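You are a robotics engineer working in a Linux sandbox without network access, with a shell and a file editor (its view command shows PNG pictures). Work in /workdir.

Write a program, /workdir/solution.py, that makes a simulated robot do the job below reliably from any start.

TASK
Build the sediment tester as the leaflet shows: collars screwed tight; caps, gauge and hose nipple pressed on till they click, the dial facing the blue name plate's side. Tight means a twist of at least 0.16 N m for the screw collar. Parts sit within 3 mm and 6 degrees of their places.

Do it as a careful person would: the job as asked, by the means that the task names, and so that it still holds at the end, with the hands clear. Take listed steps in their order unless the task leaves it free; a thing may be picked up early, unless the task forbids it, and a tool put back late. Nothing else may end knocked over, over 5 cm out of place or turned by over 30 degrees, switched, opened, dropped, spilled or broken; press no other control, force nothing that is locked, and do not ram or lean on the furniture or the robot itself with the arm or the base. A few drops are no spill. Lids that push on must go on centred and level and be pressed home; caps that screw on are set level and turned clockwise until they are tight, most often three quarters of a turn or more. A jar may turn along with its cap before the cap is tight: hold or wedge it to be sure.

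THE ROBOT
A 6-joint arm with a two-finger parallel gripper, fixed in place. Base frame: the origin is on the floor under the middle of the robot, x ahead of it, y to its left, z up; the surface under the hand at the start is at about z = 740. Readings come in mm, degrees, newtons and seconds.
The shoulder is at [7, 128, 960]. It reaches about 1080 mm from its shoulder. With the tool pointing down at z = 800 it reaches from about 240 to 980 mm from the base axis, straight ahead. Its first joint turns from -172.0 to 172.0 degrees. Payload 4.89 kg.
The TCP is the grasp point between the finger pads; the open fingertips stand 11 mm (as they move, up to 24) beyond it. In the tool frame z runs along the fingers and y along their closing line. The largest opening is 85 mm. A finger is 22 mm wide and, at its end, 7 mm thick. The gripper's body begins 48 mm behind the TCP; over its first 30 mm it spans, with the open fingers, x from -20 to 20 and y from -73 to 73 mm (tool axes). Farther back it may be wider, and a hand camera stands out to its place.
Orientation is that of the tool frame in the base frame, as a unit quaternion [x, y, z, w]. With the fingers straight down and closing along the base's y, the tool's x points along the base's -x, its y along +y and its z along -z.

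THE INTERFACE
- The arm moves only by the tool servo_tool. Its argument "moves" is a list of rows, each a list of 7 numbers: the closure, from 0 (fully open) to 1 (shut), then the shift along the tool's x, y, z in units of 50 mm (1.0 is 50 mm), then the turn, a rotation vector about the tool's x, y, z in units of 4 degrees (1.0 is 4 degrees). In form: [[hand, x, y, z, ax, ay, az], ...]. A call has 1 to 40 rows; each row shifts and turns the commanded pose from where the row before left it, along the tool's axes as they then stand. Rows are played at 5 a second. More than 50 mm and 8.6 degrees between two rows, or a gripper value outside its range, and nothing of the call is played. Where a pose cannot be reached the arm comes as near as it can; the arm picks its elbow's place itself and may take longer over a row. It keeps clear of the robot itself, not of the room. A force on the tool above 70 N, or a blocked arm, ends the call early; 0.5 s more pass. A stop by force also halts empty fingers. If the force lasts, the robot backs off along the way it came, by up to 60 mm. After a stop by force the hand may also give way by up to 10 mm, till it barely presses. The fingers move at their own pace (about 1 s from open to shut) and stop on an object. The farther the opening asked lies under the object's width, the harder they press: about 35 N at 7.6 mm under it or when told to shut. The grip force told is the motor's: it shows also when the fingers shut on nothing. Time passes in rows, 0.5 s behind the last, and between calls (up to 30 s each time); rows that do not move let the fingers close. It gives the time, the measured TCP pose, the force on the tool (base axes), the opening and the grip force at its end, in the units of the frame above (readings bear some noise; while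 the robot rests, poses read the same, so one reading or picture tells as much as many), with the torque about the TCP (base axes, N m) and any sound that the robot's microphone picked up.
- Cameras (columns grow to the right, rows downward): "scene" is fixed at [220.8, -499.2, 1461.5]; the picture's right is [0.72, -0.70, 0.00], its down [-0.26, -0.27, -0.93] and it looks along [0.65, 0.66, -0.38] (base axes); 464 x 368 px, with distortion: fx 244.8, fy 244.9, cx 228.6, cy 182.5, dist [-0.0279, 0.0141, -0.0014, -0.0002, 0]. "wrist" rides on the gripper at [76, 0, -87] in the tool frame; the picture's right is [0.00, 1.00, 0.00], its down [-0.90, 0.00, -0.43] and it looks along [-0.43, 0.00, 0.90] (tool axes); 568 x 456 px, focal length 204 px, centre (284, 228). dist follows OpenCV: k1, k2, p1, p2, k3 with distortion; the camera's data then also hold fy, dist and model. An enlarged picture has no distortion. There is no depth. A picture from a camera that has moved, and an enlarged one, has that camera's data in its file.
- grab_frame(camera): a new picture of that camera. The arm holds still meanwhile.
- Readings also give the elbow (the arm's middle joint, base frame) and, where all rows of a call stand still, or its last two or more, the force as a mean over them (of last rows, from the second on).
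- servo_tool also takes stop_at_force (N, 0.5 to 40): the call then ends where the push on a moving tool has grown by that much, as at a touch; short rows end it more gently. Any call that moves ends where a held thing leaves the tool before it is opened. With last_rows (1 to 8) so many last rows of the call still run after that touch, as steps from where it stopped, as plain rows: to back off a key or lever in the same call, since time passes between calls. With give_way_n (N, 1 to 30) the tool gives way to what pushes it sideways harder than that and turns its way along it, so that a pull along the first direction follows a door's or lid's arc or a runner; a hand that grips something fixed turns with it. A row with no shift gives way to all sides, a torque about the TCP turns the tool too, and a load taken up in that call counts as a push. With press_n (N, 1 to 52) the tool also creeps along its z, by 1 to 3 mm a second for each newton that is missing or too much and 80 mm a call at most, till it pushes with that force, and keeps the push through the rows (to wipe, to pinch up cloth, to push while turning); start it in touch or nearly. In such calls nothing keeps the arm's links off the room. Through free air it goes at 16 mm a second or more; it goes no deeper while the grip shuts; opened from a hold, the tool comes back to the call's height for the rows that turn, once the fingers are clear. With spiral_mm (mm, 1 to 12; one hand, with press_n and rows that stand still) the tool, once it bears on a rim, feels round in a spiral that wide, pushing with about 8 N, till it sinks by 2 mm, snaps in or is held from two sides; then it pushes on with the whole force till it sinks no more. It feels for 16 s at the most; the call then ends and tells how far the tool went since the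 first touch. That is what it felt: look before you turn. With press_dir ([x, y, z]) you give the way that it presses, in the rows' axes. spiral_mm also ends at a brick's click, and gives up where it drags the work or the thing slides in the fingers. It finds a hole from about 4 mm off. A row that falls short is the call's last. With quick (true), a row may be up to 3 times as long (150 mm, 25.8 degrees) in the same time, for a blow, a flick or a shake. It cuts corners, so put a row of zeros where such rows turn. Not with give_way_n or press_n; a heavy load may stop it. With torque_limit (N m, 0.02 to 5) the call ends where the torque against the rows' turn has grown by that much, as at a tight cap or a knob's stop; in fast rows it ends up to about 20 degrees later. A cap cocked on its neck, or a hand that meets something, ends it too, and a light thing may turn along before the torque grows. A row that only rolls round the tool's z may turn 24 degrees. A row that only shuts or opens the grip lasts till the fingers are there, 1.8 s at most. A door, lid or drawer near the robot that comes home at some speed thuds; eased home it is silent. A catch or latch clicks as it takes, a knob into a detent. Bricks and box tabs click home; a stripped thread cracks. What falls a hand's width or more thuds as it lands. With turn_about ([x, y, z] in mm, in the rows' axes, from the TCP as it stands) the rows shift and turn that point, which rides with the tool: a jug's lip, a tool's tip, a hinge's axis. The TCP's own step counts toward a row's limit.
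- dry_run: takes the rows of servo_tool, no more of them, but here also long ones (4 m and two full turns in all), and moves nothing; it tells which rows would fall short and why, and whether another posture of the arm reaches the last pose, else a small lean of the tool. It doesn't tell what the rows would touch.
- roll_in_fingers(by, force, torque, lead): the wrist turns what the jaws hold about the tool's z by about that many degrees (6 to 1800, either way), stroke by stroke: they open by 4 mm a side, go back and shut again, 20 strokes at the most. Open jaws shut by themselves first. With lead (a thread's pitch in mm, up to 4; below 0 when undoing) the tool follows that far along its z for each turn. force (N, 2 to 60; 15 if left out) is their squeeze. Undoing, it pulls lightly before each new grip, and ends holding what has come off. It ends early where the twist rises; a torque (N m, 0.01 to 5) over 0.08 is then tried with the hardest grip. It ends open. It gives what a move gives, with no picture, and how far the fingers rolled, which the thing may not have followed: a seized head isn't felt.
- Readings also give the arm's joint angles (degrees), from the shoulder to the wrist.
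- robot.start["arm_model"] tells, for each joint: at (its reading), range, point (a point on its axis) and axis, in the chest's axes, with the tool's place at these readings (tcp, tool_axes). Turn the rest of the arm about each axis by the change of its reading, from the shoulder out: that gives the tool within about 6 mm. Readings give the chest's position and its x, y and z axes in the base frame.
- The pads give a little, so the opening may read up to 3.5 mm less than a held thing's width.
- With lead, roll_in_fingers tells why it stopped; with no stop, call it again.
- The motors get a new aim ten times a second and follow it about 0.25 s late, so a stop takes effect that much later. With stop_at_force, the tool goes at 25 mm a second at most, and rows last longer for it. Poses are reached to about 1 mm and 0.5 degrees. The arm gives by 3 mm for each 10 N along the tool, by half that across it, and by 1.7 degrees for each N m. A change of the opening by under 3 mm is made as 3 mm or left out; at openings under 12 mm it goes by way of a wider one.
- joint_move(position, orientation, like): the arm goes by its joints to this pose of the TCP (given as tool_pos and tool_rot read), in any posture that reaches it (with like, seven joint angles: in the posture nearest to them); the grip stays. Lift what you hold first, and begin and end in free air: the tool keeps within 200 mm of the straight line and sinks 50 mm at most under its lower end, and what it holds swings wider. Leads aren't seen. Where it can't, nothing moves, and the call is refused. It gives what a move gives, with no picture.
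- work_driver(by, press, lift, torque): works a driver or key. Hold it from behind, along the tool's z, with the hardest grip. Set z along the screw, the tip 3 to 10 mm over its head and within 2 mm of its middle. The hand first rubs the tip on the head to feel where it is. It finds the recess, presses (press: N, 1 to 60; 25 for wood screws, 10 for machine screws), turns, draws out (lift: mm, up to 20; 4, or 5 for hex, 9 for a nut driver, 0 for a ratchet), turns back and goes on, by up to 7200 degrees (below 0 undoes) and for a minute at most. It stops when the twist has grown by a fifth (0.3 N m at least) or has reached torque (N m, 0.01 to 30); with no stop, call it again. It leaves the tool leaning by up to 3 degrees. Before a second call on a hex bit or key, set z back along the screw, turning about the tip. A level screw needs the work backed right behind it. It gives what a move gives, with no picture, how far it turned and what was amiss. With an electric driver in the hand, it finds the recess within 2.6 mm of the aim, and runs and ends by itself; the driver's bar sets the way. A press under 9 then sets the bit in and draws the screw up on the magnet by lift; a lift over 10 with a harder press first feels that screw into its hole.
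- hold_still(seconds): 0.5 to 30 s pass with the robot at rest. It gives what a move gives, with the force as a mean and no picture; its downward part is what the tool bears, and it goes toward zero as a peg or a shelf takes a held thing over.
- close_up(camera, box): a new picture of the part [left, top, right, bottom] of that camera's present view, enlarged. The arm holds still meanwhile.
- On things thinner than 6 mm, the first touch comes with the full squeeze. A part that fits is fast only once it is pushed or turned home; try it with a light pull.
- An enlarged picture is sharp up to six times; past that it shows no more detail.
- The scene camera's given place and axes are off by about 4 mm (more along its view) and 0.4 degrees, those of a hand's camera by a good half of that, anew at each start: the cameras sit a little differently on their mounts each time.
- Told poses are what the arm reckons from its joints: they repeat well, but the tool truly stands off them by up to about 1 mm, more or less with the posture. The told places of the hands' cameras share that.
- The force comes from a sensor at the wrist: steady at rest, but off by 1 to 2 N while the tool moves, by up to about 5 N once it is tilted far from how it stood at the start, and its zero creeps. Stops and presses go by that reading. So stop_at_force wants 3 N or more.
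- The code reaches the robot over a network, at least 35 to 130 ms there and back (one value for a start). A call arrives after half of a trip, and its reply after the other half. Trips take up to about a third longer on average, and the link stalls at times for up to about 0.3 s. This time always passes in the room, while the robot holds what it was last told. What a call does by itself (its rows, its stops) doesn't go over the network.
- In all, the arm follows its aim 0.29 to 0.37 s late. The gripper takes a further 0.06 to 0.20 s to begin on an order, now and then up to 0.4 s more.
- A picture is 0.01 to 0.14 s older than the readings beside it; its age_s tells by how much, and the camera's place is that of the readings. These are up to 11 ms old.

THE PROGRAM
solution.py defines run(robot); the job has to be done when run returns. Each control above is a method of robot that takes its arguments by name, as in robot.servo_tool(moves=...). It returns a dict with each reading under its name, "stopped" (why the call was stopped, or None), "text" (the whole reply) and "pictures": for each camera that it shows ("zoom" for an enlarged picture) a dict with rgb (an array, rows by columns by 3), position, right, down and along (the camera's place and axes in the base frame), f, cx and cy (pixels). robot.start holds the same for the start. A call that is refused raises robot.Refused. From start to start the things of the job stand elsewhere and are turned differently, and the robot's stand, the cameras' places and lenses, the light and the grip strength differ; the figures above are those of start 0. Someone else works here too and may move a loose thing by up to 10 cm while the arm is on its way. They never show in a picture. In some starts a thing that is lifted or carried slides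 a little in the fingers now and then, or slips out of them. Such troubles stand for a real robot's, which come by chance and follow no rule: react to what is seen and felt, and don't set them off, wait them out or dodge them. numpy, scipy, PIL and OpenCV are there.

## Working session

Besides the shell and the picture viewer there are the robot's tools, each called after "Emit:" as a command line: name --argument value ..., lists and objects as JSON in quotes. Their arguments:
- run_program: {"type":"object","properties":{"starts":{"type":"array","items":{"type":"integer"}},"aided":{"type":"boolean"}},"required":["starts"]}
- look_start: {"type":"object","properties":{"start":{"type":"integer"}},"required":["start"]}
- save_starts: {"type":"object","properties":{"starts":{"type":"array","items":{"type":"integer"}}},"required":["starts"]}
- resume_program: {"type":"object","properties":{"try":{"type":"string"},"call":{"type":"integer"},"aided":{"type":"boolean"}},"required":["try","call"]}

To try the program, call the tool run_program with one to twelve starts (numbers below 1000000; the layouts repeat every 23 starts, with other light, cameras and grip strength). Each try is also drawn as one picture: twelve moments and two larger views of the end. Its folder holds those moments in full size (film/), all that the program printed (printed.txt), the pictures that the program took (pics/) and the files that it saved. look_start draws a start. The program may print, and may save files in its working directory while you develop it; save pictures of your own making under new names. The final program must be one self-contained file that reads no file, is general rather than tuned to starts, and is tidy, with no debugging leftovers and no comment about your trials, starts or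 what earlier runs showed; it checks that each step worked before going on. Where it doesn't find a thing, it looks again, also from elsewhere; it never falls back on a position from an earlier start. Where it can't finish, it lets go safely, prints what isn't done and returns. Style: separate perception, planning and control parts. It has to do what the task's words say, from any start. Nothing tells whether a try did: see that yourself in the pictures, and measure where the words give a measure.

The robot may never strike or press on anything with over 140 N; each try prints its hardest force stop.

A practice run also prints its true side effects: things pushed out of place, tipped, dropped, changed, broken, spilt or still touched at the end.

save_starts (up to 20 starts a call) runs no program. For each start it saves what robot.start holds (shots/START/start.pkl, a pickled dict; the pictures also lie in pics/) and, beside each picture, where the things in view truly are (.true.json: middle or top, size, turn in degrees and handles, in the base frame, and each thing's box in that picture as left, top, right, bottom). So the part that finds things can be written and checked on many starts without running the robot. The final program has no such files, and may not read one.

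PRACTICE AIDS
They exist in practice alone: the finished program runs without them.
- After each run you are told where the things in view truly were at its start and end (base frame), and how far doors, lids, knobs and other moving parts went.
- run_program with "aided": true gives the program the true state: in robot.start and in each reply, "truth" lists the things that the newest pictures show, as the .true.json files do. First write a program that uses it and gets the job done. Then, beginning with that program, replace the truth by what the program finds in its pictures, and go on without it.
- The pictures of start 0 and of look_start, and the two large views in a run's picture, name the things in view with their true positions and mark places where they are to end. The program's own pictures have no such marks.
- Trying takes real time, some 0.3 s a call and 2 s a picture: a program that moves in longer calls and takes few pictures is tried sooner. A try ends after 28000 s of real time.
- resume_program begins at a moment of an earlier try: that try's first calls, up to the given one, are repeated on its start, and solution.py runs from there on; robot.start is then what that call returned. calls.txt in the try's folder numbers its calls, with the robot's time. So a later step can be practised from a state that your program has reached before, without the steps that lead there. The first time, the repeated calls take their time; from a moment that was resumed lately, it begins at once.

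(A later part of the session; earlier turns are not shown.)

```bash
cd /workdir && cat src/10_models.py src/15_hand.py
```

```text
# =============================================================================
# Part models
# =============================================================================

class Solid:
    """A body of revolution about z, given by its closed (radius, height) profile.

    rings are the profile corners that show as edges, walls the profile sides that show as outlines.
    """

    def __init__(self, profile, rings=(), walls=(), pose=None):
        self.profile = np.array(profile, float)
        self.rings, self.walls = rings, walls
        self.pose = np.eye(4) if pose is None else pose
        self.low = self.profile[:, 1].min()
        grid = np.round((self.profile - [0, self.low]) * 10).astype(np.int32) + [5, 5]
        section = np.zeros((grid[:, 1].max() + 6, grid[:, 0].max() + 6), np.uint8)
        cv2.fillPoly(section, [grid], 1)
        section[:, :6] = section[:, 6:7]
        self.section = cv2.erode(section, np.ones((5, 5), np.uint8), borderType=cv2.BORDER_REPLICATE) > 0

    def moved(self, pose):
        solid = copy.copy(self)
        solid.pose = pose @ self.pose
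        return solid

    def contains(self, points):
        local = carry(inverse(self.pose), points)
        col = (np.hypot(local[..., 0], local[..., 1]) * 10 + 5.5).astype(int)
        row = np.floor((local[..., 2] - self.low) * 10 + 5.5).astype(int)
        rows, cols = self.section.shape
        return self.section[np.clip(row, 0, rows - 1), np.minimum(col, cols - 1)]

    def edges(self, eye, spacing):
        """Points and tangents of the edges that may show from the eye."""
        eye = carry(inverse(self.pose), eye)
        points, tangents = [np.zeros((0, 3))], [np.zeros((0, 3))]
        for r, z in self.profile[list(self.rings)]:
            a = np.linspace(0, 2 * np.pi, max(12, int(2 * np.pi * r / spacing)), endpoint=False)
            points.append(np.column_stack([r * np.cos(a), r * np.sin(a), np.full_like(a, z)]))
            tangents.append(np.column_stack([-np.sin(a), np.cos(a), 0 * a]))
        for i in self.walls:
            (r0, z0), (r1, z1) = self.profile[i], self.profile[i + 1]
            cosine = (r0 + (eye[2] - z0) * (r1 - r0) / (z1 - z0)) / max(np.hypot(*eye[:2]), 1e-6)
            if abs(cosine) >= 1:
                continue
            count = max(2, int(abs(z1 - z0) / spacing))
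            share = ((np.arange(count) + 0.5) / count)[:, None]
            for sign in (-1, 1):
                out = heading(bearing(eye) + sign * np.degrees(np.arccos(cosine)))
                a, b = r0 * out + z0 * Z, r1 * out + z1 * Z
                points.append(a + share * (b - a))
                tangents.append(np.tile(unit(b - a), (count, 1)))
        return carry(self.pose, np.vstack(points)), np.vstack(tangents) @ self.pose[:3, :3].T

    def surface(self, spacing):
        """Points spread over the body's skin."""
        points = []
        for a, b in zip(self.profile[:-1], self.profile[1:]):
            for r, z in np.linspace(a, b, int(norm(b - a) / spacing) + 2)[:-1]:
                t = np.linspace(0, 2 * np.pi, 4 * int(np.pi * r / spacing / 2) + 4, endpoint=False)
                points.append(np.column_stack([r * np.cos(t), r * np.sin(t), np.full_like(t, z)]))
        return carry(self.pose, np.vstack(points))


class Model:
    """A rigid thing's looks: solids, straight edges, rings of dark dots as (radius, height), cores that only hide."""

    def __init__(self, solids, lines=(), dots=(), cores=()):
        self.solids, self.cores, self.dots = list(solids), list(cores), np.array(dots, float).reshape(-1, 2)
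        self.lines = [np.array(line, float) for line in lines]
        self.skin = np.vstack([s.surface(3.0) for s in self.solids] + self.lines)
        self.middle = (self.skin.min(0) + self.skin.max(0)) / 2
        self.span = 2 * float(np.linalg.norm(self.skin - self.middle, axis=1).max())

    def contains(self, points):
        inside = np.zeros(points.shape[:-1], bool)
        for solid in self.solids + self.cores:
            inside |= solid.contains(points)
        return inside

    def edges(self, eye, spacing):
        found = [s.edges(eye, spacing) for s in self.solids]
        for a, b in self.lines:
            count = max(2, int(norm(b - a) / spacing / 1.5))
            share = ((np.arange(count) + 0.5) / count)[:, None]
            found.append((a + share * (b - a), np.tile(unit(b - a), (count, 1))))
        return np.vstack([f[0] for f in found]), np.vstack([f[1] for f in found])


def rectangle(x0, x1, y0, y1, z):
    corners = [(x0, y0, z), (x1, y0, z), (x1, y1, z), (x0, y1, z)]
    return [(corners[i], corners[(i + 1) % 4]) for i in range(4)]


class Block:
    """The room that something takes up: a box, or a cylinder about z, given by its half sizes."""

    def __init__(self, pose, half, is_round=False):
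        self.pose, self.half, self.is_round = pose, np.array(half, float), is_round
        self.to_local = inverse(pose)
        self.extent = np.abs(pose[:3, :3]) @ (self.half[[0, 0, 1]] if is_round else self.half)

    def moved(self, pose):
        return Block(pose @ self.pose, self.half, self.is_round)

    def distance(self, points):
        local = np.abs(carry(self.to_local, points))
        if self.is_round:
            local = np.stack([np.hypot(local[..., 0], local[..., 1]), local[..., 2]], -1)
        over = local - self.half
        return np.linalg.norm(np.maximum(over, 0), axis=-1) + np.minimum(over.max(-1), 0)

    def contains(self, points):
        return self.distance(points) < -0.4

    def corners(self):
        if self.is_round:
            foot = [self.half[0] * heading(a) for a in range(0, 360, 15)]
        else:
            foot = [self.half * (x, y, 0) for x in (-1, 1) for y in (-1, 1)]
        return carry(self.pose, [point + side * self.half[-1] * Z for point in foot for side in (-1, 1)])


def cylinder(radius, z0, z1, pose=np.eye(4)):
    return Block(pose @ frame((0, 0, (z0 + z1) / 2)), (radius, (z1 - z0) / 2), True)


def box(length, width, z0, z1, x=0.0):
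    return Block(frame((x, 0, (z0 + z1) / 2)), (length / 2, width / 2, (z1 - z0) / 2))


class Grip:
    """Where the jaws can close on a part: across a centre, on two lines of contact of some half length.

    bites tell how far the fingertips may go beyond the centre; cost ranks the grips of one part.
    """

    def __init__(self, centre, closing, width, line, half, bites, cost=0.0):
        self.centre, self.closing, self.width = np.array(centre, float), closing, width
        self.line, self.half, self.bites, self.cost = line, half, bites, cost


class Kind:
    """A kind of thing: its looks, the room it takes, its grips and the ways it comes to rest.

    tilts are the angles (about its x) at which it lies on a flat top, perch is its height in its place on a board.
    """

    def __init__(self, name, model, blocks, colour=None, count=1, grips=(), tilts=(), perch=None, is_round=True):
        self.name, self.model, self.blocks, self.colour, self.count = name, model, blocks, colour, count
        self.grips, self.perch, self.is_round = grips, perch, is_round
        self.top = float(model.skin[:, 2].max())
        self.rests = [frame(-carry(turn(X, tilt), model.skin)[:, 2].min() * Z) @ turn(X, tilt) for tilt in tilts]
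        self.spins = np.array([turn(Z, a) for a in range(0, 360, 15 if is_round else 360)])


def board(name, length, width):
    top, foot = (rectangle(-length / 2, length / 2, -width / 2, width / 2, z) for z in (BOARD_TOP, 0))
    block = box(length, width, 0, BOARD_TOP)
    return Kind(name, Model([], top + foot, cores=[block]), [block], is_round=False)


# Each part has z along its axis, pointing up once it is fitted. Its origin is the middle
# of the face that it is fitted by, or of the shoulder above its stem.
SUPPORT = Kind(
    "pad support",
    Model([Solid([(0, -14), (4.5, -14), (6, -12.5), (6, 0), (19, 0), (19, 10.4), (17.1, 10.4), (16.3, 9.2), (16.3, 8.9),
                  (0, 8.9)], rings=(1, 4, 5, 6), walls=(2, 4))], dots=[(3.4 * ring, 8.9) for ring in range(5)]),
    [cylinder(19, 0, 10.4), cylinder(6, -14, 0)], "steel", 3, tilts=(0, 44, 90, 180), perch=0,
    grips=[Grip((0, 0, 5.2), Y, 38, Z, 5.2, (6, 3, 1))])
# A pad's second grip stops just short of the top that it lies on; the last of that way is gone by feel.
PAD = Kind(
    "cotton pad", Model([Solid([(0, 0), (15.95, 0), (15.95, 2), (0, 2)], rings=(1, 2))]),
    [cylinder(16, 0, 2)], "white", 3, tilts=(0,), perch=10,
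    grips=[Grip((0, 0, 1), Y, 32, Z, 1, (6, 3.5)), Grip((0, 0, 5), Y, 32, Z, 1, (3.5,), 4)])
FUNNEL = Kind(
    "filter funnel",
    Model([Solid([(19.6, 0), (22, 0), (22, 9), (16.5, 9), (16.5, 75), (14.4, 75), (14.4, 5), (19.6, 5)],
                 rings=(1, 2, 4, 5), walls=(1, 3))]),
    [cylinder(22, 0, 9), cylinder(16.5, 9, 75)], "amber", 3, tilts=(0, 94.8, 180),
    grips=[Grip((0, 0, 54), Y, 33, Z, 20, (12, 7)), Grip((0, 0, 38), Y, 33, Z, 20, (9, 4), 0.5)])
COLLAR = Kind(
    "screw collar",
    Model([Solid([(22.6, 0), (27.8, 0), (27.8, 26.5), (27, 27.5), (17.25, 27.5), (17.25, 24.5), (22.6, 24.5)],
                 rings=(0, 1, 3, 4), walls=(1,))]),
    [cylinder(27.8, 0, 27.5)], "blue", 3, tilts=(0, 90, 180),
    grips=[Grip((0, 0, 17), Y, 55.5, Z, 10, (7, 3, -1, -3))])
CAP = Kind(
    "dust cap",
    Model([Solid([(17, 0), (20, 0), (20, 11), (19, 12), (0, 12), (0, 8), (17, 8)], rings=(0, 1, 2, 3), walls=(1,))]),
    [cylinder(20, 0, 12)], "green", 3, tilts=(0, 90, 180),
    grips=[Grip((0, 0, 6), Y, 40, Z, 5, (6, 3, 0))])
NIPPLE = Kind(
    "hose nipple",
    Model([Solid([(0, -11), (2.8, -11), (4, -9), (4, 0), (9, 0), (9, 14), (6, 14), (4.2, 21), (5.8, 21), (4.2, 28),
                  (5.8, 28), (4.2, 35), (0, 35)], rings=(1, 4, 5, 8, 10, 11), walls=(2, 4, 6, 8, 10))]),
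    [cylinder(9, 0, 14), cylinder(4, -11, 0), cylinder(5.8, 14, 35)], "white", tilts=(90,), perch=0,
    grips=[Grip((0, 0, 7), Y, 18, Z, 7, (6, 4, 2)), Grip((0, 0, 29), Y, 11.6, Z, 4, (5,), 4)]
    + [Grip((0, 0, 12), carry(turn(Y, skew), Z), 46.5, Y, 3, (6,), 4 + abs(skew) / 5) for skew in (0, -12, 12, -24, 24)])
# The gauge's dial looks along its -y.
DIAL = frame((0, 0, 31.7)) @ turn(X, 90)
GAUGE_FACE = carry(DIAL, [radius * heading(a) + 9 * Z for radius in (6, 12) for a in range(0, 360, 30)])
NUT = [7.5 * heading(30 + 60 * i) for i in range(6)]
CASE = Solid([(0, -9), (18.8, -9), (19.8, -8.2), (19.8, 8.2), (18.8, 9), (0, 9)], rings=(2, 3), walls=(2,), pose=DIAL)
STEM = Model([Solid([(0, -11), (2.8, -11), (4, -9.8), (4, 0), (6.5, 0), (6.5, 13), (0, 13)], rings=(1,), walls=(2,))],
             [(c, c + 12 * Z) for c in NUT] + [(NUT[i - 1], NUT[i]) for i in range(6)], cores=[CASE])
GAUGE = Kind(
    "vacuum gauge", Model([CASE] + STEM.solids, STEM.lines),
    [cylinder(20, -9, 9, DIAL), cylinder(8, 0, 12), cylinder(4, -11, 0)], "black and white",
    tilts=(90, -90), perch=0, is_round=False,
    grips=[Grip(DIAL[:3, 3], carry(turn(Y, a), X), 40, Y, 7.5, (6, 4, 2)) for a in range(0, 360, 15)]
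    + [Grip(DIAL[:3, 3], side * Y, 18, Z, 15, (8,)) for side in (-1, 1)])
PARTS = (SUPPORT, PAD, FUNNEL, COLLAR, CAP, GAUGE, NIPPLE)

BENCH_HEIGHT, BOARD_TOP = 740.0, 20.0
PAD_BOARD, FUNNEL_BOARD = board("pad board", 218, 210), board("funnel board", 250, 210)

# The manifold has its origin on the bench, x toward the pump port and the name plate on the -y side.
STATIONS = [frame((x, 0, 80)) for x in (0, -90, 90)]
PORTS = {GAUGE: frame((-158, 0, 58)), NIPPLE: frame((158, 0, 58))}
PLATE_TOP = 8.0
BOSS_PROFILE = [(0, -30), (9, -30), (9, -22), (22, -18), (22, -2), (20.5, 0), (7.8, 0), (6.7, -1.05), (6.7, -15), (0, -15)]
PORT_PROFILE = [(0, -15), (9.5, -15), (9.5, 0), (5.5, 0), (4.5, -1.1), (4.5, -12), (0, -12)]
BOSS = Kind("station", Model([Solid(BOSS_PROFILE, rings=(4, 5, 6, 7))]), [])
PORT = Kind("port", Model([Solid(PORT_PROFILE, rings=(2, 3, 4))]), [])
PIPE = cylinder(14, -178, 178, frame((0, 0, 34)) @ turn(Y, 90))
MANIFOLD = Kind(
    "manifold",
    Model([Solid(BOSS_PROFILE, rings=(4, 7), pose=pose) for pose in STATIONS]
          + [Solid(PORT_PROFILE, rings=(2, 4), pose=pose) for pose in PORTS.values()],
          rectangle(-180, 180, -45, 45, PLATE_TOP), cores=[PIPE]),
    [box(360, 90, 0, PLATE_TOP), PIPE] + [box(14, 36, 0, 36, x) for x in (-135, 135)]
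    + [cylinder(22, -40, 0, pose) for pose in STATIONS] + [cylinder(9.5, -20, 0, pose) for pose in PORTS.values()],
    is_round=False)
NAME_PLATE = np.array([(x, y, PLATE_TOP) for x in range(-90, 91, 4) for y in (-39, -35, -31)], float)
BOARDS = (PAD_BOARD, FUNNEL_BOARD)
FIXTURES = (*BOARDS, MANIFOLD)


class Thing:
    """Something on the bench, where it was last seen. seat is the place in the tester that it has taken."""

    def __init__(self, kind, pose):
        self.kind, self.pose, self.seat = kind, pose, None

    @property
    def middle(self):
        return carry(self.pose, self.kind.model.middle)

    @property
    def top(self):
        return carry(self.pose, self.kind.top * Z)

    @property
    def tilt(self):
        return angle_between(self.pose[:3, 2], Z)

    @property
    def blocks(self):
        return [block.moved(self.pose) for block in self.kind.blocks]


class Fitting:
    """How a kind of part goes in. It sits on a base, at a height over that one's origin.

    Measured up from there: where it clears the base, where the close fit begins, and how high it may stop when set down.
    """

    def __init__(self, base, height, clear, entry, slack):
        self.base, self.height, self.clear, self.entry, self.slack = base, height, clear, entry, slack


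# In the leaflet's order. A pad is let go where the fingertips meet the support's rim; a collar, on top of its thread.
FITTINGS = {SUPPORT: Fitting(BOSS, 0, 14, 14, 1.5), PAD: Fitting(SUPPORT, 8.9, 1, 1, 1.5),
            FUNNEL: Fitting(SUPPORT, 5.3, 5.5, 5.5, 2.2), COLLAR: Fitting(FUNNEL, -7.3, 82.5, 58, 1.5),
            CAP: Fitting(FUNNEL, 66.7, 8.3, 8.3, 4), GAUGE: Fitting(PORT, 0, 11, 11, 5), NIPPLE: Fitting(PORT, 0, 11, 11, 5)}
PUSH_FITS, PAD_DROP = (CAP, GAUGE, NIPPLE), 8.5


class Seat:
    """The place of one part. stack holds, by kind, the station or port and what has been put on it."""

    def __init__(self, kind, stack):
        self.kind, self.stack, self.fitting = kind, stack, FITTINGS[kind]
        self.done, self.tries = False, 0

    @property
    def part(self):
        return self.stack.get(self.kind)

    @property
    def base(self):
        return self.stack[self.fitting.base]

    @property
    def pose(self):
        site = next(iter(self.stack.values()))
        return placed(site.pose, self.base.top + (self.fitting.height - self.base.kind.top) * Z)


def seats_on(manifold):
    """All seats in the order in which they are filled."""
    stations = [{BOSS: Thing(BOSS, manifold.pose @ pose)} for pose in STATIONS]
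    ports = {kind: [{PORT: Thing(PORT, manifold.pose @ pose)}] for kind, pose in PORTS.items()}
    return [Seat(kind, stack) for kind in FITTINGS for stack in ports.get(kind, stations)]


def fingertip(opening):
    """How far the fingertips stand beyond the TCP."""
    return float(np.interp(opening, (0, 18.3, 32.4, 42.3, 56.4, 64.5, 85.2), (23.8, 23.9, 23.0, 21.8, 19.4, 17.5, 10.5)))


def hand_boxes(opening):
    """The gripper as boxes (low corner, high corner) in the tool frame."""
    tip, half = fingertip(opening), opening / 2
    finger = [((-11, half, tip - 38), (11, half + 7.5, tip)),
              ((-12, half + 6, tip - 22), (12, half + 12, tip - 9)),
              ((-14, half + 6, tip - 50), (14, half + 19, tip - 22)),
              ((-20, half + 2, tip - 58), (20, half + 22, tip - 39)),
              ((-20, min(half, 0.5 * half + 6), -55), (20, 0.45 * half + 54, tip - 54))]
    boxes = [((-20, -0.3 * half - 60, -85), (20, 0.3 * half + 60, -PALM))]
    for (x0, y0, z0), (x1, y1, z1) in finger:
        boxes += [((x0, y0, z0), (x1, y1, z1)), ((x0, -y1, z0), (x1, -y0, z1))]
    return np.array(boxes, float)


PALM = 47.6
WRIST_BOXES = np.array([((-42, -42, -290), (42, 42, -75)), ((-54, -25, -112), (-30, 25, -73)),
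                        ((40, -14, -118), (92, 14, -70))], float)


@functools.lru_cache(maxsize=None)
def hand_skin(opening, spacing):
    """Points on the hand with its camera, closest together at the fingertips."""
    points = []
    for low, high in np.concatenate([hand_boxes(opening), WRIST_BOXES]):
        counts = np.ceil((high - low) / (spacing * (1 if high[2] > 0 else 2 if high[2] > -60 else 4))).astype(int)
        grid = np.indices(counts + 1).reshape(3, -1).T
        points.append(low + (high - low) * grid[((grid == 0) | (grid == counts)).any(1)] / counts)
    return np.vstack(points)
```

```bash
cd /workdir && cat src/00_geometry.py src/50_arm.py src/60_survey.py
```

```text
"""Assembles the milk sediment tester as its leaflet shows.

Sections: geometry, part models, perception, planning, control, the job.
Lengths are in mm, angles in degrees, poses are 4 x 4 matrices in the base frame.
"""
import copy
import functools
import itertools

import cv2
import numpy as np
from scipy.optimize import least_squares
from scipy.spatial.transform import Rotation

# =============================================================================
# Geometry
# =============================================================================

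X, Y, Z = np.eye(3)


def unit(v):
    v = np.asarray(v, float)
    return v / np.maximum(np.linalg.norm(v, axis=-1, keepdims=True), 1e-12)


def norm(v):
    return float(np.linalg.norm(v))


def frame(position=(0, 0, 0), rotation=None):
    pose = np.eye(4)
    pose[:3, 3] = position
    if rotation is not None:
        pose[:3, :3] = rotation
    return pose


def turn(axis, degrees):
    """The pose that turns about an axis through the origin."""
    return frame(rotation=Rotation.from_rotvec(unit(axis) * np.radians(degrees)).as_matrix())


def inverse(pose):
    return frame(-pose[:3, :3].T @ pose[:3, 3], pose[:3, :3].T)


def carry(pose, points):
    return np.asarray(points, float) @ pose[:3, :3].T + pose[:3, 3]


def shifted(pose, shift):
    return frame(pose[:3, 3] + shift, pose[:3, :3])


def placed(pose, position):
    return frame(position, pose[:3, :3])


def heading(degrees):
    return np.array([np.cos(np.radians(degrees)), np.sin(np.radians(degrees)), 0.0])


def bearing(v):
    return float(np.degrees(np.arctan2(v[1], v[0])))


def wrap(degrees):
    return (degrees + 180.0) % 360.0 - 180.0


def angle_between(a, b):
    return float(np.degrees(np.arccos(np.clip(unit(a) @ unit(b), -1, 1))))


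def flat(v):
    return np.array([v[0], v[1], 0.0])


def rotation_between(a, b):
    """Rotation vector (degrees, in a's axes) that takes pose a's axes to pose b's."""
    return Rotation.from_matrix(a[:3, :3].T @ b[:3, :3]).as_rotvec(degrees=True)


def blend(a, b, share):
    step = Rotation.from_rotvec(rotation_between(a, b) * share, degrees=True).as_matrix()
    return frame(a[:3, 3] + share * (b[:3, 3] - a[:3, 3]), a[:3, :3] @ step)


def with_axis(position, z_axis, x_hint=X):
    """The pose with the given z axis whose x axis lies nearest to the hint."""
    z = unit(z_axis)
    if norm(np.cross(z, x_hint)) < 1e-3:
        x_hint = Y if abs(z[1]) < 0.9 else Z
    y = unit(np.cross(z, x_hint))
    return frame(position, np.column_stack([np.cross(y, z), y, z]))


def tool_down(position, yaw, lean=0.0):
    """Fingers down and the camera facing along yaw; lean swings the fingertips that way."""
    return frame(position) @ turn(Z, yaw) @ turn(Y, 180 - lean)


# =============================================================================
# Control
# =============================================================================

class Trouble(Exception):
    """A step did not work out."""


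class Arm:
    """Moves the tool along paths given in the base frame and keeps the latest readings."""

    def __init__(self, robot):
        self.robot = robot
        self.closure, self.clicks = 0.0, 0
        self.note(robot.start)
        self.aim = self.pose.copy()

    def note(self, reply):
        self.reply = reply
        self.pose = frame(reply["tool_pos"], Rotation.from_quat(reply["tool_rot"]).as_matrix())
        self.opening, self.squeeze = float(reply["grip_width"]), float(reply["finger_force"])
        self.force = np.array(reply.get("mean force", reply["wrist_force"]), float)
        self.twist = float(np.dot(reply["wrist_torque"], self.pose[:3, 2]))
        self.clicks += any(sound in reply["text"].lower() for sound in ("heard: snap", "heard: click"))
        return reply

    @property
    def position(self):
        return self.pose[:3, 3]

    @property
    def holds(self):
        """Whether the fingers have met something on their way to the opening asked."""
        return self.squeeze > 0.8 and self.opening > 3

    def rows_along(self, path, step, swing):
        """Rows that lead through the path's poses, each with the aim that it leaves."""
        rows, aim = [], self.aim
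        for goal in path:
            start, spin = aim, rotation_between(aim, goal)
            count = max(1, int(np.ceil(max(norm(goal[:3, 3] - start[:3, 3]) / step, norm(spin) / swing) - 1e-6)))
            for i in range(1, count + 1):
                next_pose = blend(start, goal, i / count)
                shift = np.round(carry(inverse(aim), next_pose[:3, 3]), 1)
                spin = np.round(rotation_between(aim, next_pose), 1)
                aim = aim @ frame(shift, Rotation.from_rotvec(spin, degrees=True).as_matrix())
                rows.append(([self.closure, *map(float, shift / 50), *map(float, spin / 4)], aim))
        return rows

    def follow(self, path, step=40.0, swing=7.5, rest=1, **options):
        """Goes through the poses, step mm and swing degrees a row at most. Returns whether it got to the end."""
        rows = self.rows_along(path, step, swing)
        rows += [([self.closure] + [0.0] * 6, rows[-1][1])] * rest
        for first in range(0, len(rows), 40):
            batch = rows[first:first + 40]
            reply = self.note(self.robot.servo_tool(moves=[row for row, _ in batch], **options))
            self.aim = batch[-1][1]
            short = bool(reply["stopped"]) or "out of reach" in reply["text"]
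            if short or "press_n" in options:
                self.aim = self.pose.copy()
                return not short
        return True

    def ask_opening(self, opening):
        """Sets the opening that the fingers go to during the next move."""
        self.closure = float(np.clip(1 - opening / 85.0, 0, 1))

    def grip(self, opening):
        self.ask_opening(opening)
        self.note(self.robot.servo_tool(moves=[[self.closure] + [0.0] * 6] * 2))

    def rest(self, seconds=0.5):
        self.note(self.robot.hold_still(seconds=seconds))

    def settle(self, goal, point, tolerance=0.2):
        """Sets the tool down on its goal again and again till the tool-frame point lies right sideways."""
        misses = []
        for attempt in range(14):
            miss = carry(self.pose, point) - carry(goal, point)
            if norm(miss[:2]) < tolerance * (1 + 0.08 * attempt) and abs(miss[2]) < 0.8:
                return
            misses.append(carry(self.pose, point) - carry(self.aim, point))
            aim = shifted(goal, -np.sum(misses, 0) / (len(misses) + 0.5))
            if not self.follow([shifted(aim, 2 * heading(137 * attempt) + 2 * Z), aim], rest=0):
                return

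    def touch(self, shift, force=4.0, step=1.2):
        """Moves slowly by the shift. Returns whether something stopped the tool on the way."""
        return not self.follow([shifted(self.aim, shift)], step=step, stop_at_force=force)


class Camera:
    """The wrist camera, with the error of its told pose taken out."""

    def __init__(self, robot, arm):
        self.robot, self.arm = robot, arm
        picture = robot.start["pictures"]["wrist"]
        self.f, self.centre = picture["f"], np.array([picture["cx"], picture["cy"]])
        self.size = np.array(picture["rgb"].shape[1::-1], float)
        self.mount = inverse(arm.pose) @ self.told_pose(picture)
        self.sightings = 1
        self.error = np.eye(4)

    @staticmethod
    def told_pose(picture):
        axes = np.column_stack([picture["right"], picture["down"], picture["along"]])
        return frame(picture["position"], Rotation.from_matrix(axes).as_matrix())

    def view(self, point=None, width=None):
        """A new picture: the whole view, or one enlarged to show so many mm around a point."""
        if point is None:
            picture = self.robot.grab_frame(camera="wrist")["pictures"]["wrist"]
        else:
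            local = carry(inverse(self.arm.pose @ self.mount @ self.error), point)
            depth = max(local[2], 20.0)
            off_axis = np.hypot(1, norm(local[:2]) / depth)
            half = self.size / 2 / np.clip(self.size[1] * depth / (self.f * width * off_axis), 1, 6)
            middle = np.clip(self.centre + self.f * local[:2] / depth, half, self.size - half)
            box = [float(c) for c in (*(middle - half), *(middle + half))]
            picture = self.robot.close_up(camera="wrist", box=box)["pictures"]["zoom"]
        told = self.told_pose(picture)
        self.sightings += 1
        self.mount = blend(self.mount, inverse(self.arm.pose) @ told, 1 / self.sightings)
        pose = placed(told, (told[:3, 3] + carry(self.arm.pose, self.mount[:3, 3])) / 2)
        return View(picture["rgb"], pose @ self.error, picture["f"], picture["cx"], picture["cy"],
                    pose @ inverse(self.mount), self.arm.opening)

    def facing(self, tool, point, distance, slant):
        """The tool, shifted to have a point so far from the camera, slant degrees from its z toward the fingers."""
        sight = np.array([-np.sin(np.radians(slant)), 0, np.cos(np.radians(slant))])
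        return placed(tool, point - tool[:3, :3] @ (self.mount[:3, 3] + distance * sight))


class Pilot:
    """Takes the hand, with what it carries, round the things on the bench."""

    def __init__(self, robot, scene):
        self.scene, self.linkage = scene, Linkage(robot.start)
        self.arm = Arm(robot)
        self.camera = Camera(robot, self.arm)
        self.carried, self.held = None, None

    @property
    def load(self):
        return None if self.carried is None else carry(self.held, self.carried.kind.model.skin[::5])

    def room(self, without=None):
        return Room(self.linkage, self.scene.bench, self.scene.things, without or self.carried)

    def check_hold(self):
        if self.carried is not None and not self.arm.holds:
            raise Trouble("it is not in the fingers")

    def move(self, path, **options):
        """Follows a path that has to be free."""
        arrived = self.arm.follow(path, **options)
        self.check_hold()
        if not arrived:
            raise Trouble("a move ended early (%s)" % (self.arm.reply["stopped"] or "out of reach"))

    def go(self, tool, opening=None):
        """Takes the tool through free air to a pose, with the fingers going to an opening on the way."""
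        arm = self.arm
        if opening is not None:
            arm.ask_opening(opening)
        self.move(self.room().route(arm.aim, tool, max(arm.opening, opening or 0), self.load), rest=2)
        if norm(arm.position - tool[:3, 3]) > 1.3 or norm(rotation_between(arm.pose, tool)) > 0.9:
            arm.aim = arm.pose.copy()

    def go_to_see(self, point, distance, slants, yaws=range(0, 360, 15), lean=0.0):
        """Brings the camera to see a point, at the first of the slants that can be had. Returns whether it could."""
        room = self.room()
        for slant in slants:
            tools = [self.camera.facing(tool_down(point, yaw, lean), point, distance, slant) for yaw in yaws]
            tool = room.viewpoint(tools, self.arm.aim, self.arm.opening, self.load)
            if tool is not None:
                self.go(tool)
                return True
        return False

    def go_past(self, point, tool):
        """Brings the camera to see a point past the held part, the hand turned as tool is. Returns whether it could."""
        room = self.room()
        for distance, slant in itertools.product(range(150, 351, 25), (0, 8, -8)):
            pose = room.viewpoint([self.camera.facing(tool, point, distance, slant)], tool, self.arm.opening, self.load)
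            if pose is not None:
                self.go(pose)
                return True
        return False


# =============================================================================
# The job
# =============================================================================

class Surveyor:
    """Takes the camera round the bench and keeps the scene up to date."""

    HEIGHT, FIELD = 415.0, 640.0
    LIKELY, CERTAIN = 0.35, 0.6

    def __init__(self, pilot):
        self.pilot, self.camera, self.scene = pilot, pilot.camera, pilot.scene
        self.dismissed, self.lost = [], []

    def overview(self, point, height=HEIGHT):
        """A picture of the bench around a point, or None where the arm cannot get."""
        point = np.array([point[0], point[1], self.scene.bench])
        yaws = bearing(point - self.pilot.linkage.base) + np.array([-15, 0, 15])
        for slant in (10, 18, 26, 34):
            if self.pilot.go_to_see(point, height / np.cos(np.radians(slant)), [slant], yaws=yaws):
                return self.camera.view(point, self.FIELD * height / self.HEIGHT)
        return None

    def find_fixtures(self):
        """Sweeps over the bench, from the middle outward, till both boards and the manifold are found."""
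        base, scene = self.pilot.linkage.base, self.scene
        for radius, swing in itertools.product((700, 520), (0, 22, 44, -22, 66, -44, 88)):
            view = self.overview(base + radius * heading(swing))
            for guess in find_fixtures(view, scene, 0.35) if view else []:
                view = self.overview(guess.middle)
                for thing in find_fixtures(view, scene, 0.44) if view else []:
                    if norm(thing.middle - guess.middle) < 50:
                        scene.things.append(thing)
                        scene.grey = bench_grey(view) if scene.grey is None or thing.kind is MANIFOLD else scene.grey
            if not scene.missing(FIXTURES):
                return
        raise Trouble("cannot find the " + " or the ".join(kind.name for kind in scene.missing(FIXTURES)))

    def examine(self, ray, colour, without=()):
        """Enlarges the view along a ray. Returns the likeliest part there, its merit and the picture."""
        scene, (eye, way) = self.scene, ray
        point = eye + way * (scene.bench + 25 - eye[2]) / way[2]
        kinds = [kind for kind in PARTS if (kind.colour == colour if colour in HUES else kind.colour not in HUES)]
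        view = self.camera.view(point, 130)
        return (*identify(view, ray, kinds, scene.grounds(*ray), scene.near(point, without), scene.grey), view)

    def confirm(self, thing, first_view):
        """Whether a doubtful part shows at the same place from another side; the two views then fix its pose."""
        scene, middle = self.scene, thing.middle
        seen_along = bearing(middle - first_view.eye)
        open_side = sum((unit(flat(other.middle - middle)) for other in scene.near(middle, [thing])), np.zeros(3))
        yaws = [yaw for yaw in range(0, 360, 15) if abs(wrap(yaw - seen_along)) > 45 and heading(yaw) @ open_side >= 0]
        if not self.pilot.go_to_see(middle, 230, (25, 10), yaws=yaws):
            return True
        eye = carry(self.pilot.arm.pose, self.camera.mount[:3, 3])
        found, merit, view = self.examine((eye, middle - eye), thing.kind.colour, [thing])
        if merit < self.LIKELY or found.kind is not thing.kind or (norm(found.middle - middle) > 5 and merit < self.CERTAIN):
            return False
        thing.pose = refit([view, first_view], thing.kind, found.pose, scene.near(middle, [thing]), 1.0)
        return True

    def scan(self, point, kinds=PARTS, height=HEIGHT, enough=99):
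        """Looks around a point for missing parts of these kinds, till it has found enough."""
        scene, view = self.scene, self.overview(point, height)
        if view is None:
            return
        for fixture in scene.of(*FIXTURES):
            if norm(fixture.pose[:2, 3] - point[:2]) < 100:
                level = placed(fixture.pose, [*fixture.pose[:2, 3], scene.bench])
                fixture.pose = fit_model([view], fixture.kind.model, level, LEVEL_FIT, reach=6).pose
        tried, doubtful, misses = list(self.dismissed), [], 0
        while misses < 3 and enough:
            colours = [kind.colour if kind.colour in HUES else None for kind in scene.missing(kinds)]
            spots = [(view.at_height(pixel, scene.bench + 20), pixel, colour)
                     for pixel, colour in find_spots(view, scene.things, scene.bench) if colour in colours]
            spots = [s for s in spots if norm((s[0] - point)[:2]) < 0.62 * height and all(norm(s[0] - t) > 15 for t in tried)]
            if not spots:
                break
            spot, pixel, colour = spots[0]
            tried.append(spot)
            thing, merit, close_view = self.examine((view.eye, view.rays(pixel)), colour)
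            if merit > self.LIKELY and scene.missing([thing.kind]) and has_room(thing, scene.near(thing.middle)):
                scene.things.append(thing)
                enough -= thing.kind in kinds
                if merit < self.CERTAIN and colour is None:
                    doubtful.append((thing, close_view, spot))
            else:
                misses += 1
        scene.bare = np.vstack([scene.bare, find_bare_bench(view, scene.things, scene.bench)])
        for thing, close_view, spot in doubtful:
            if not self.confirm(thing, close_view):
                scene.things.remove(thing)
                self.dismissed.append(spot)

    def calibrate(self):
        """Finds the error of the camera's told pose, and the bench's height, from views all round a pad."""
        pilot, scene = self.pilot, self.scene
        for attempt in range(5):
            self.scan(scene.of(PAD_BOARD)[0].middle + 30 * attempt * heading(120 * attempt), [PAD], enough=1)
            if not scene.of(PAD):
                continue
            pad = scene.of(PAD)[0]
            outward, views = bearing(pad.middle - pilot.linkage.base), []
            for yaw, lean, slant in ((0, 25, 28), (0, -25, 25), (-90, 0, 0), (-90, 0, 36), (0, 0, 0), (80, 0, 36), (80, 0, 0)):
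                if pilot.go_to_see(pad.middle, 175, [slant], yaws=outward + yaw + np.array([-15, 0, 15]), lean=lean):
                    views.append(self.camera.view(pad.middle, 65))
            error, pose, misfit = camera_error(views, PAD.model, pad.pose)
            scene.things = scene.of(*FIXTURES)
            bench = pose[2, 3] - PAD.perch - BOARD_TOP
            if misfit < 1.5 and abs(bench - scene.bench) < 6:
                self.camera.error, scene.bench = self.camera.error @ error, bench
                return
        raise Trouble("cannot calibrate the camera on a pad")

    def find_parts(self, kinds=PARTS):
        """Looks over the boards and the manifold, then all round them, till no part of these kinds is missing."""
        scene, self.dismissed = self.scene, []
        for reach, height in ((0, self.HEIGHT), (150, 340), (260, self.HEIGHT)):
            for kind, side in itertools.product(FIXTURES, (0, 90, 180, 270) if reach else (0,)):
                if scene.missing(kinds):
                    self.scan(carry(scene.of(kind)[0].pose, reach * heading(side)), height=height)

    def sight(self, thing):
        """Looks from where the hand is whether a loose part still lies about there, and notes its pose."""
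        scene, view = self.scene, self.camera.view(thing.middle, 130)
        neighbours = scene.near(thing.middle, [thing])
        found = Thing(thing.kind, refit([view], thing.kind, thing.pose, neighbours, 5))
        merit = likeness(view, found, neighbours, scene.grey)
        if merit < self.LIKELY:
            ray = view.eye, thing.middle - view.eye
            found, merit = identify(view, ray, [thing.kind], scene.grounds(*ray), neighbours, scene.grey)
        if merit < self.LIKELY - 0.07:
            self.lose(thing, thing.middle)
            raise Trouble("it is no longer where it was")
        thing.pose = found.pose

    def lose(self, thing, point):
        """Notes that a part has gone from about a point."""
        self.scene.things.remove(thing)
        if thing.seat:
            del thing.seat.stack[thing.kind]
            thing.seat.done = False
        self.lost.append((thing.kind, point))

    def find_again(self, kind):
        """Looks for the parts that have gone: where they were last, and for this kind all over the bench."""
        while self.lost:
            lost_kind, point = self.lost.pop()
            self.dismissed = []
            for reach, side in ((0, 0), (120, 0), (120, 120), (120, 240)):
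                if self.scene.missing([lost_kind]):
                    self.scan(point + reach * heading(side), height=340)
        if all(thing.seat for thing in self.scene.of(kind)):
            self.find_parts([kind])

    def survey(self):
        self.find_fixtures()
        self.calibrate()
        self.find_parts()
```

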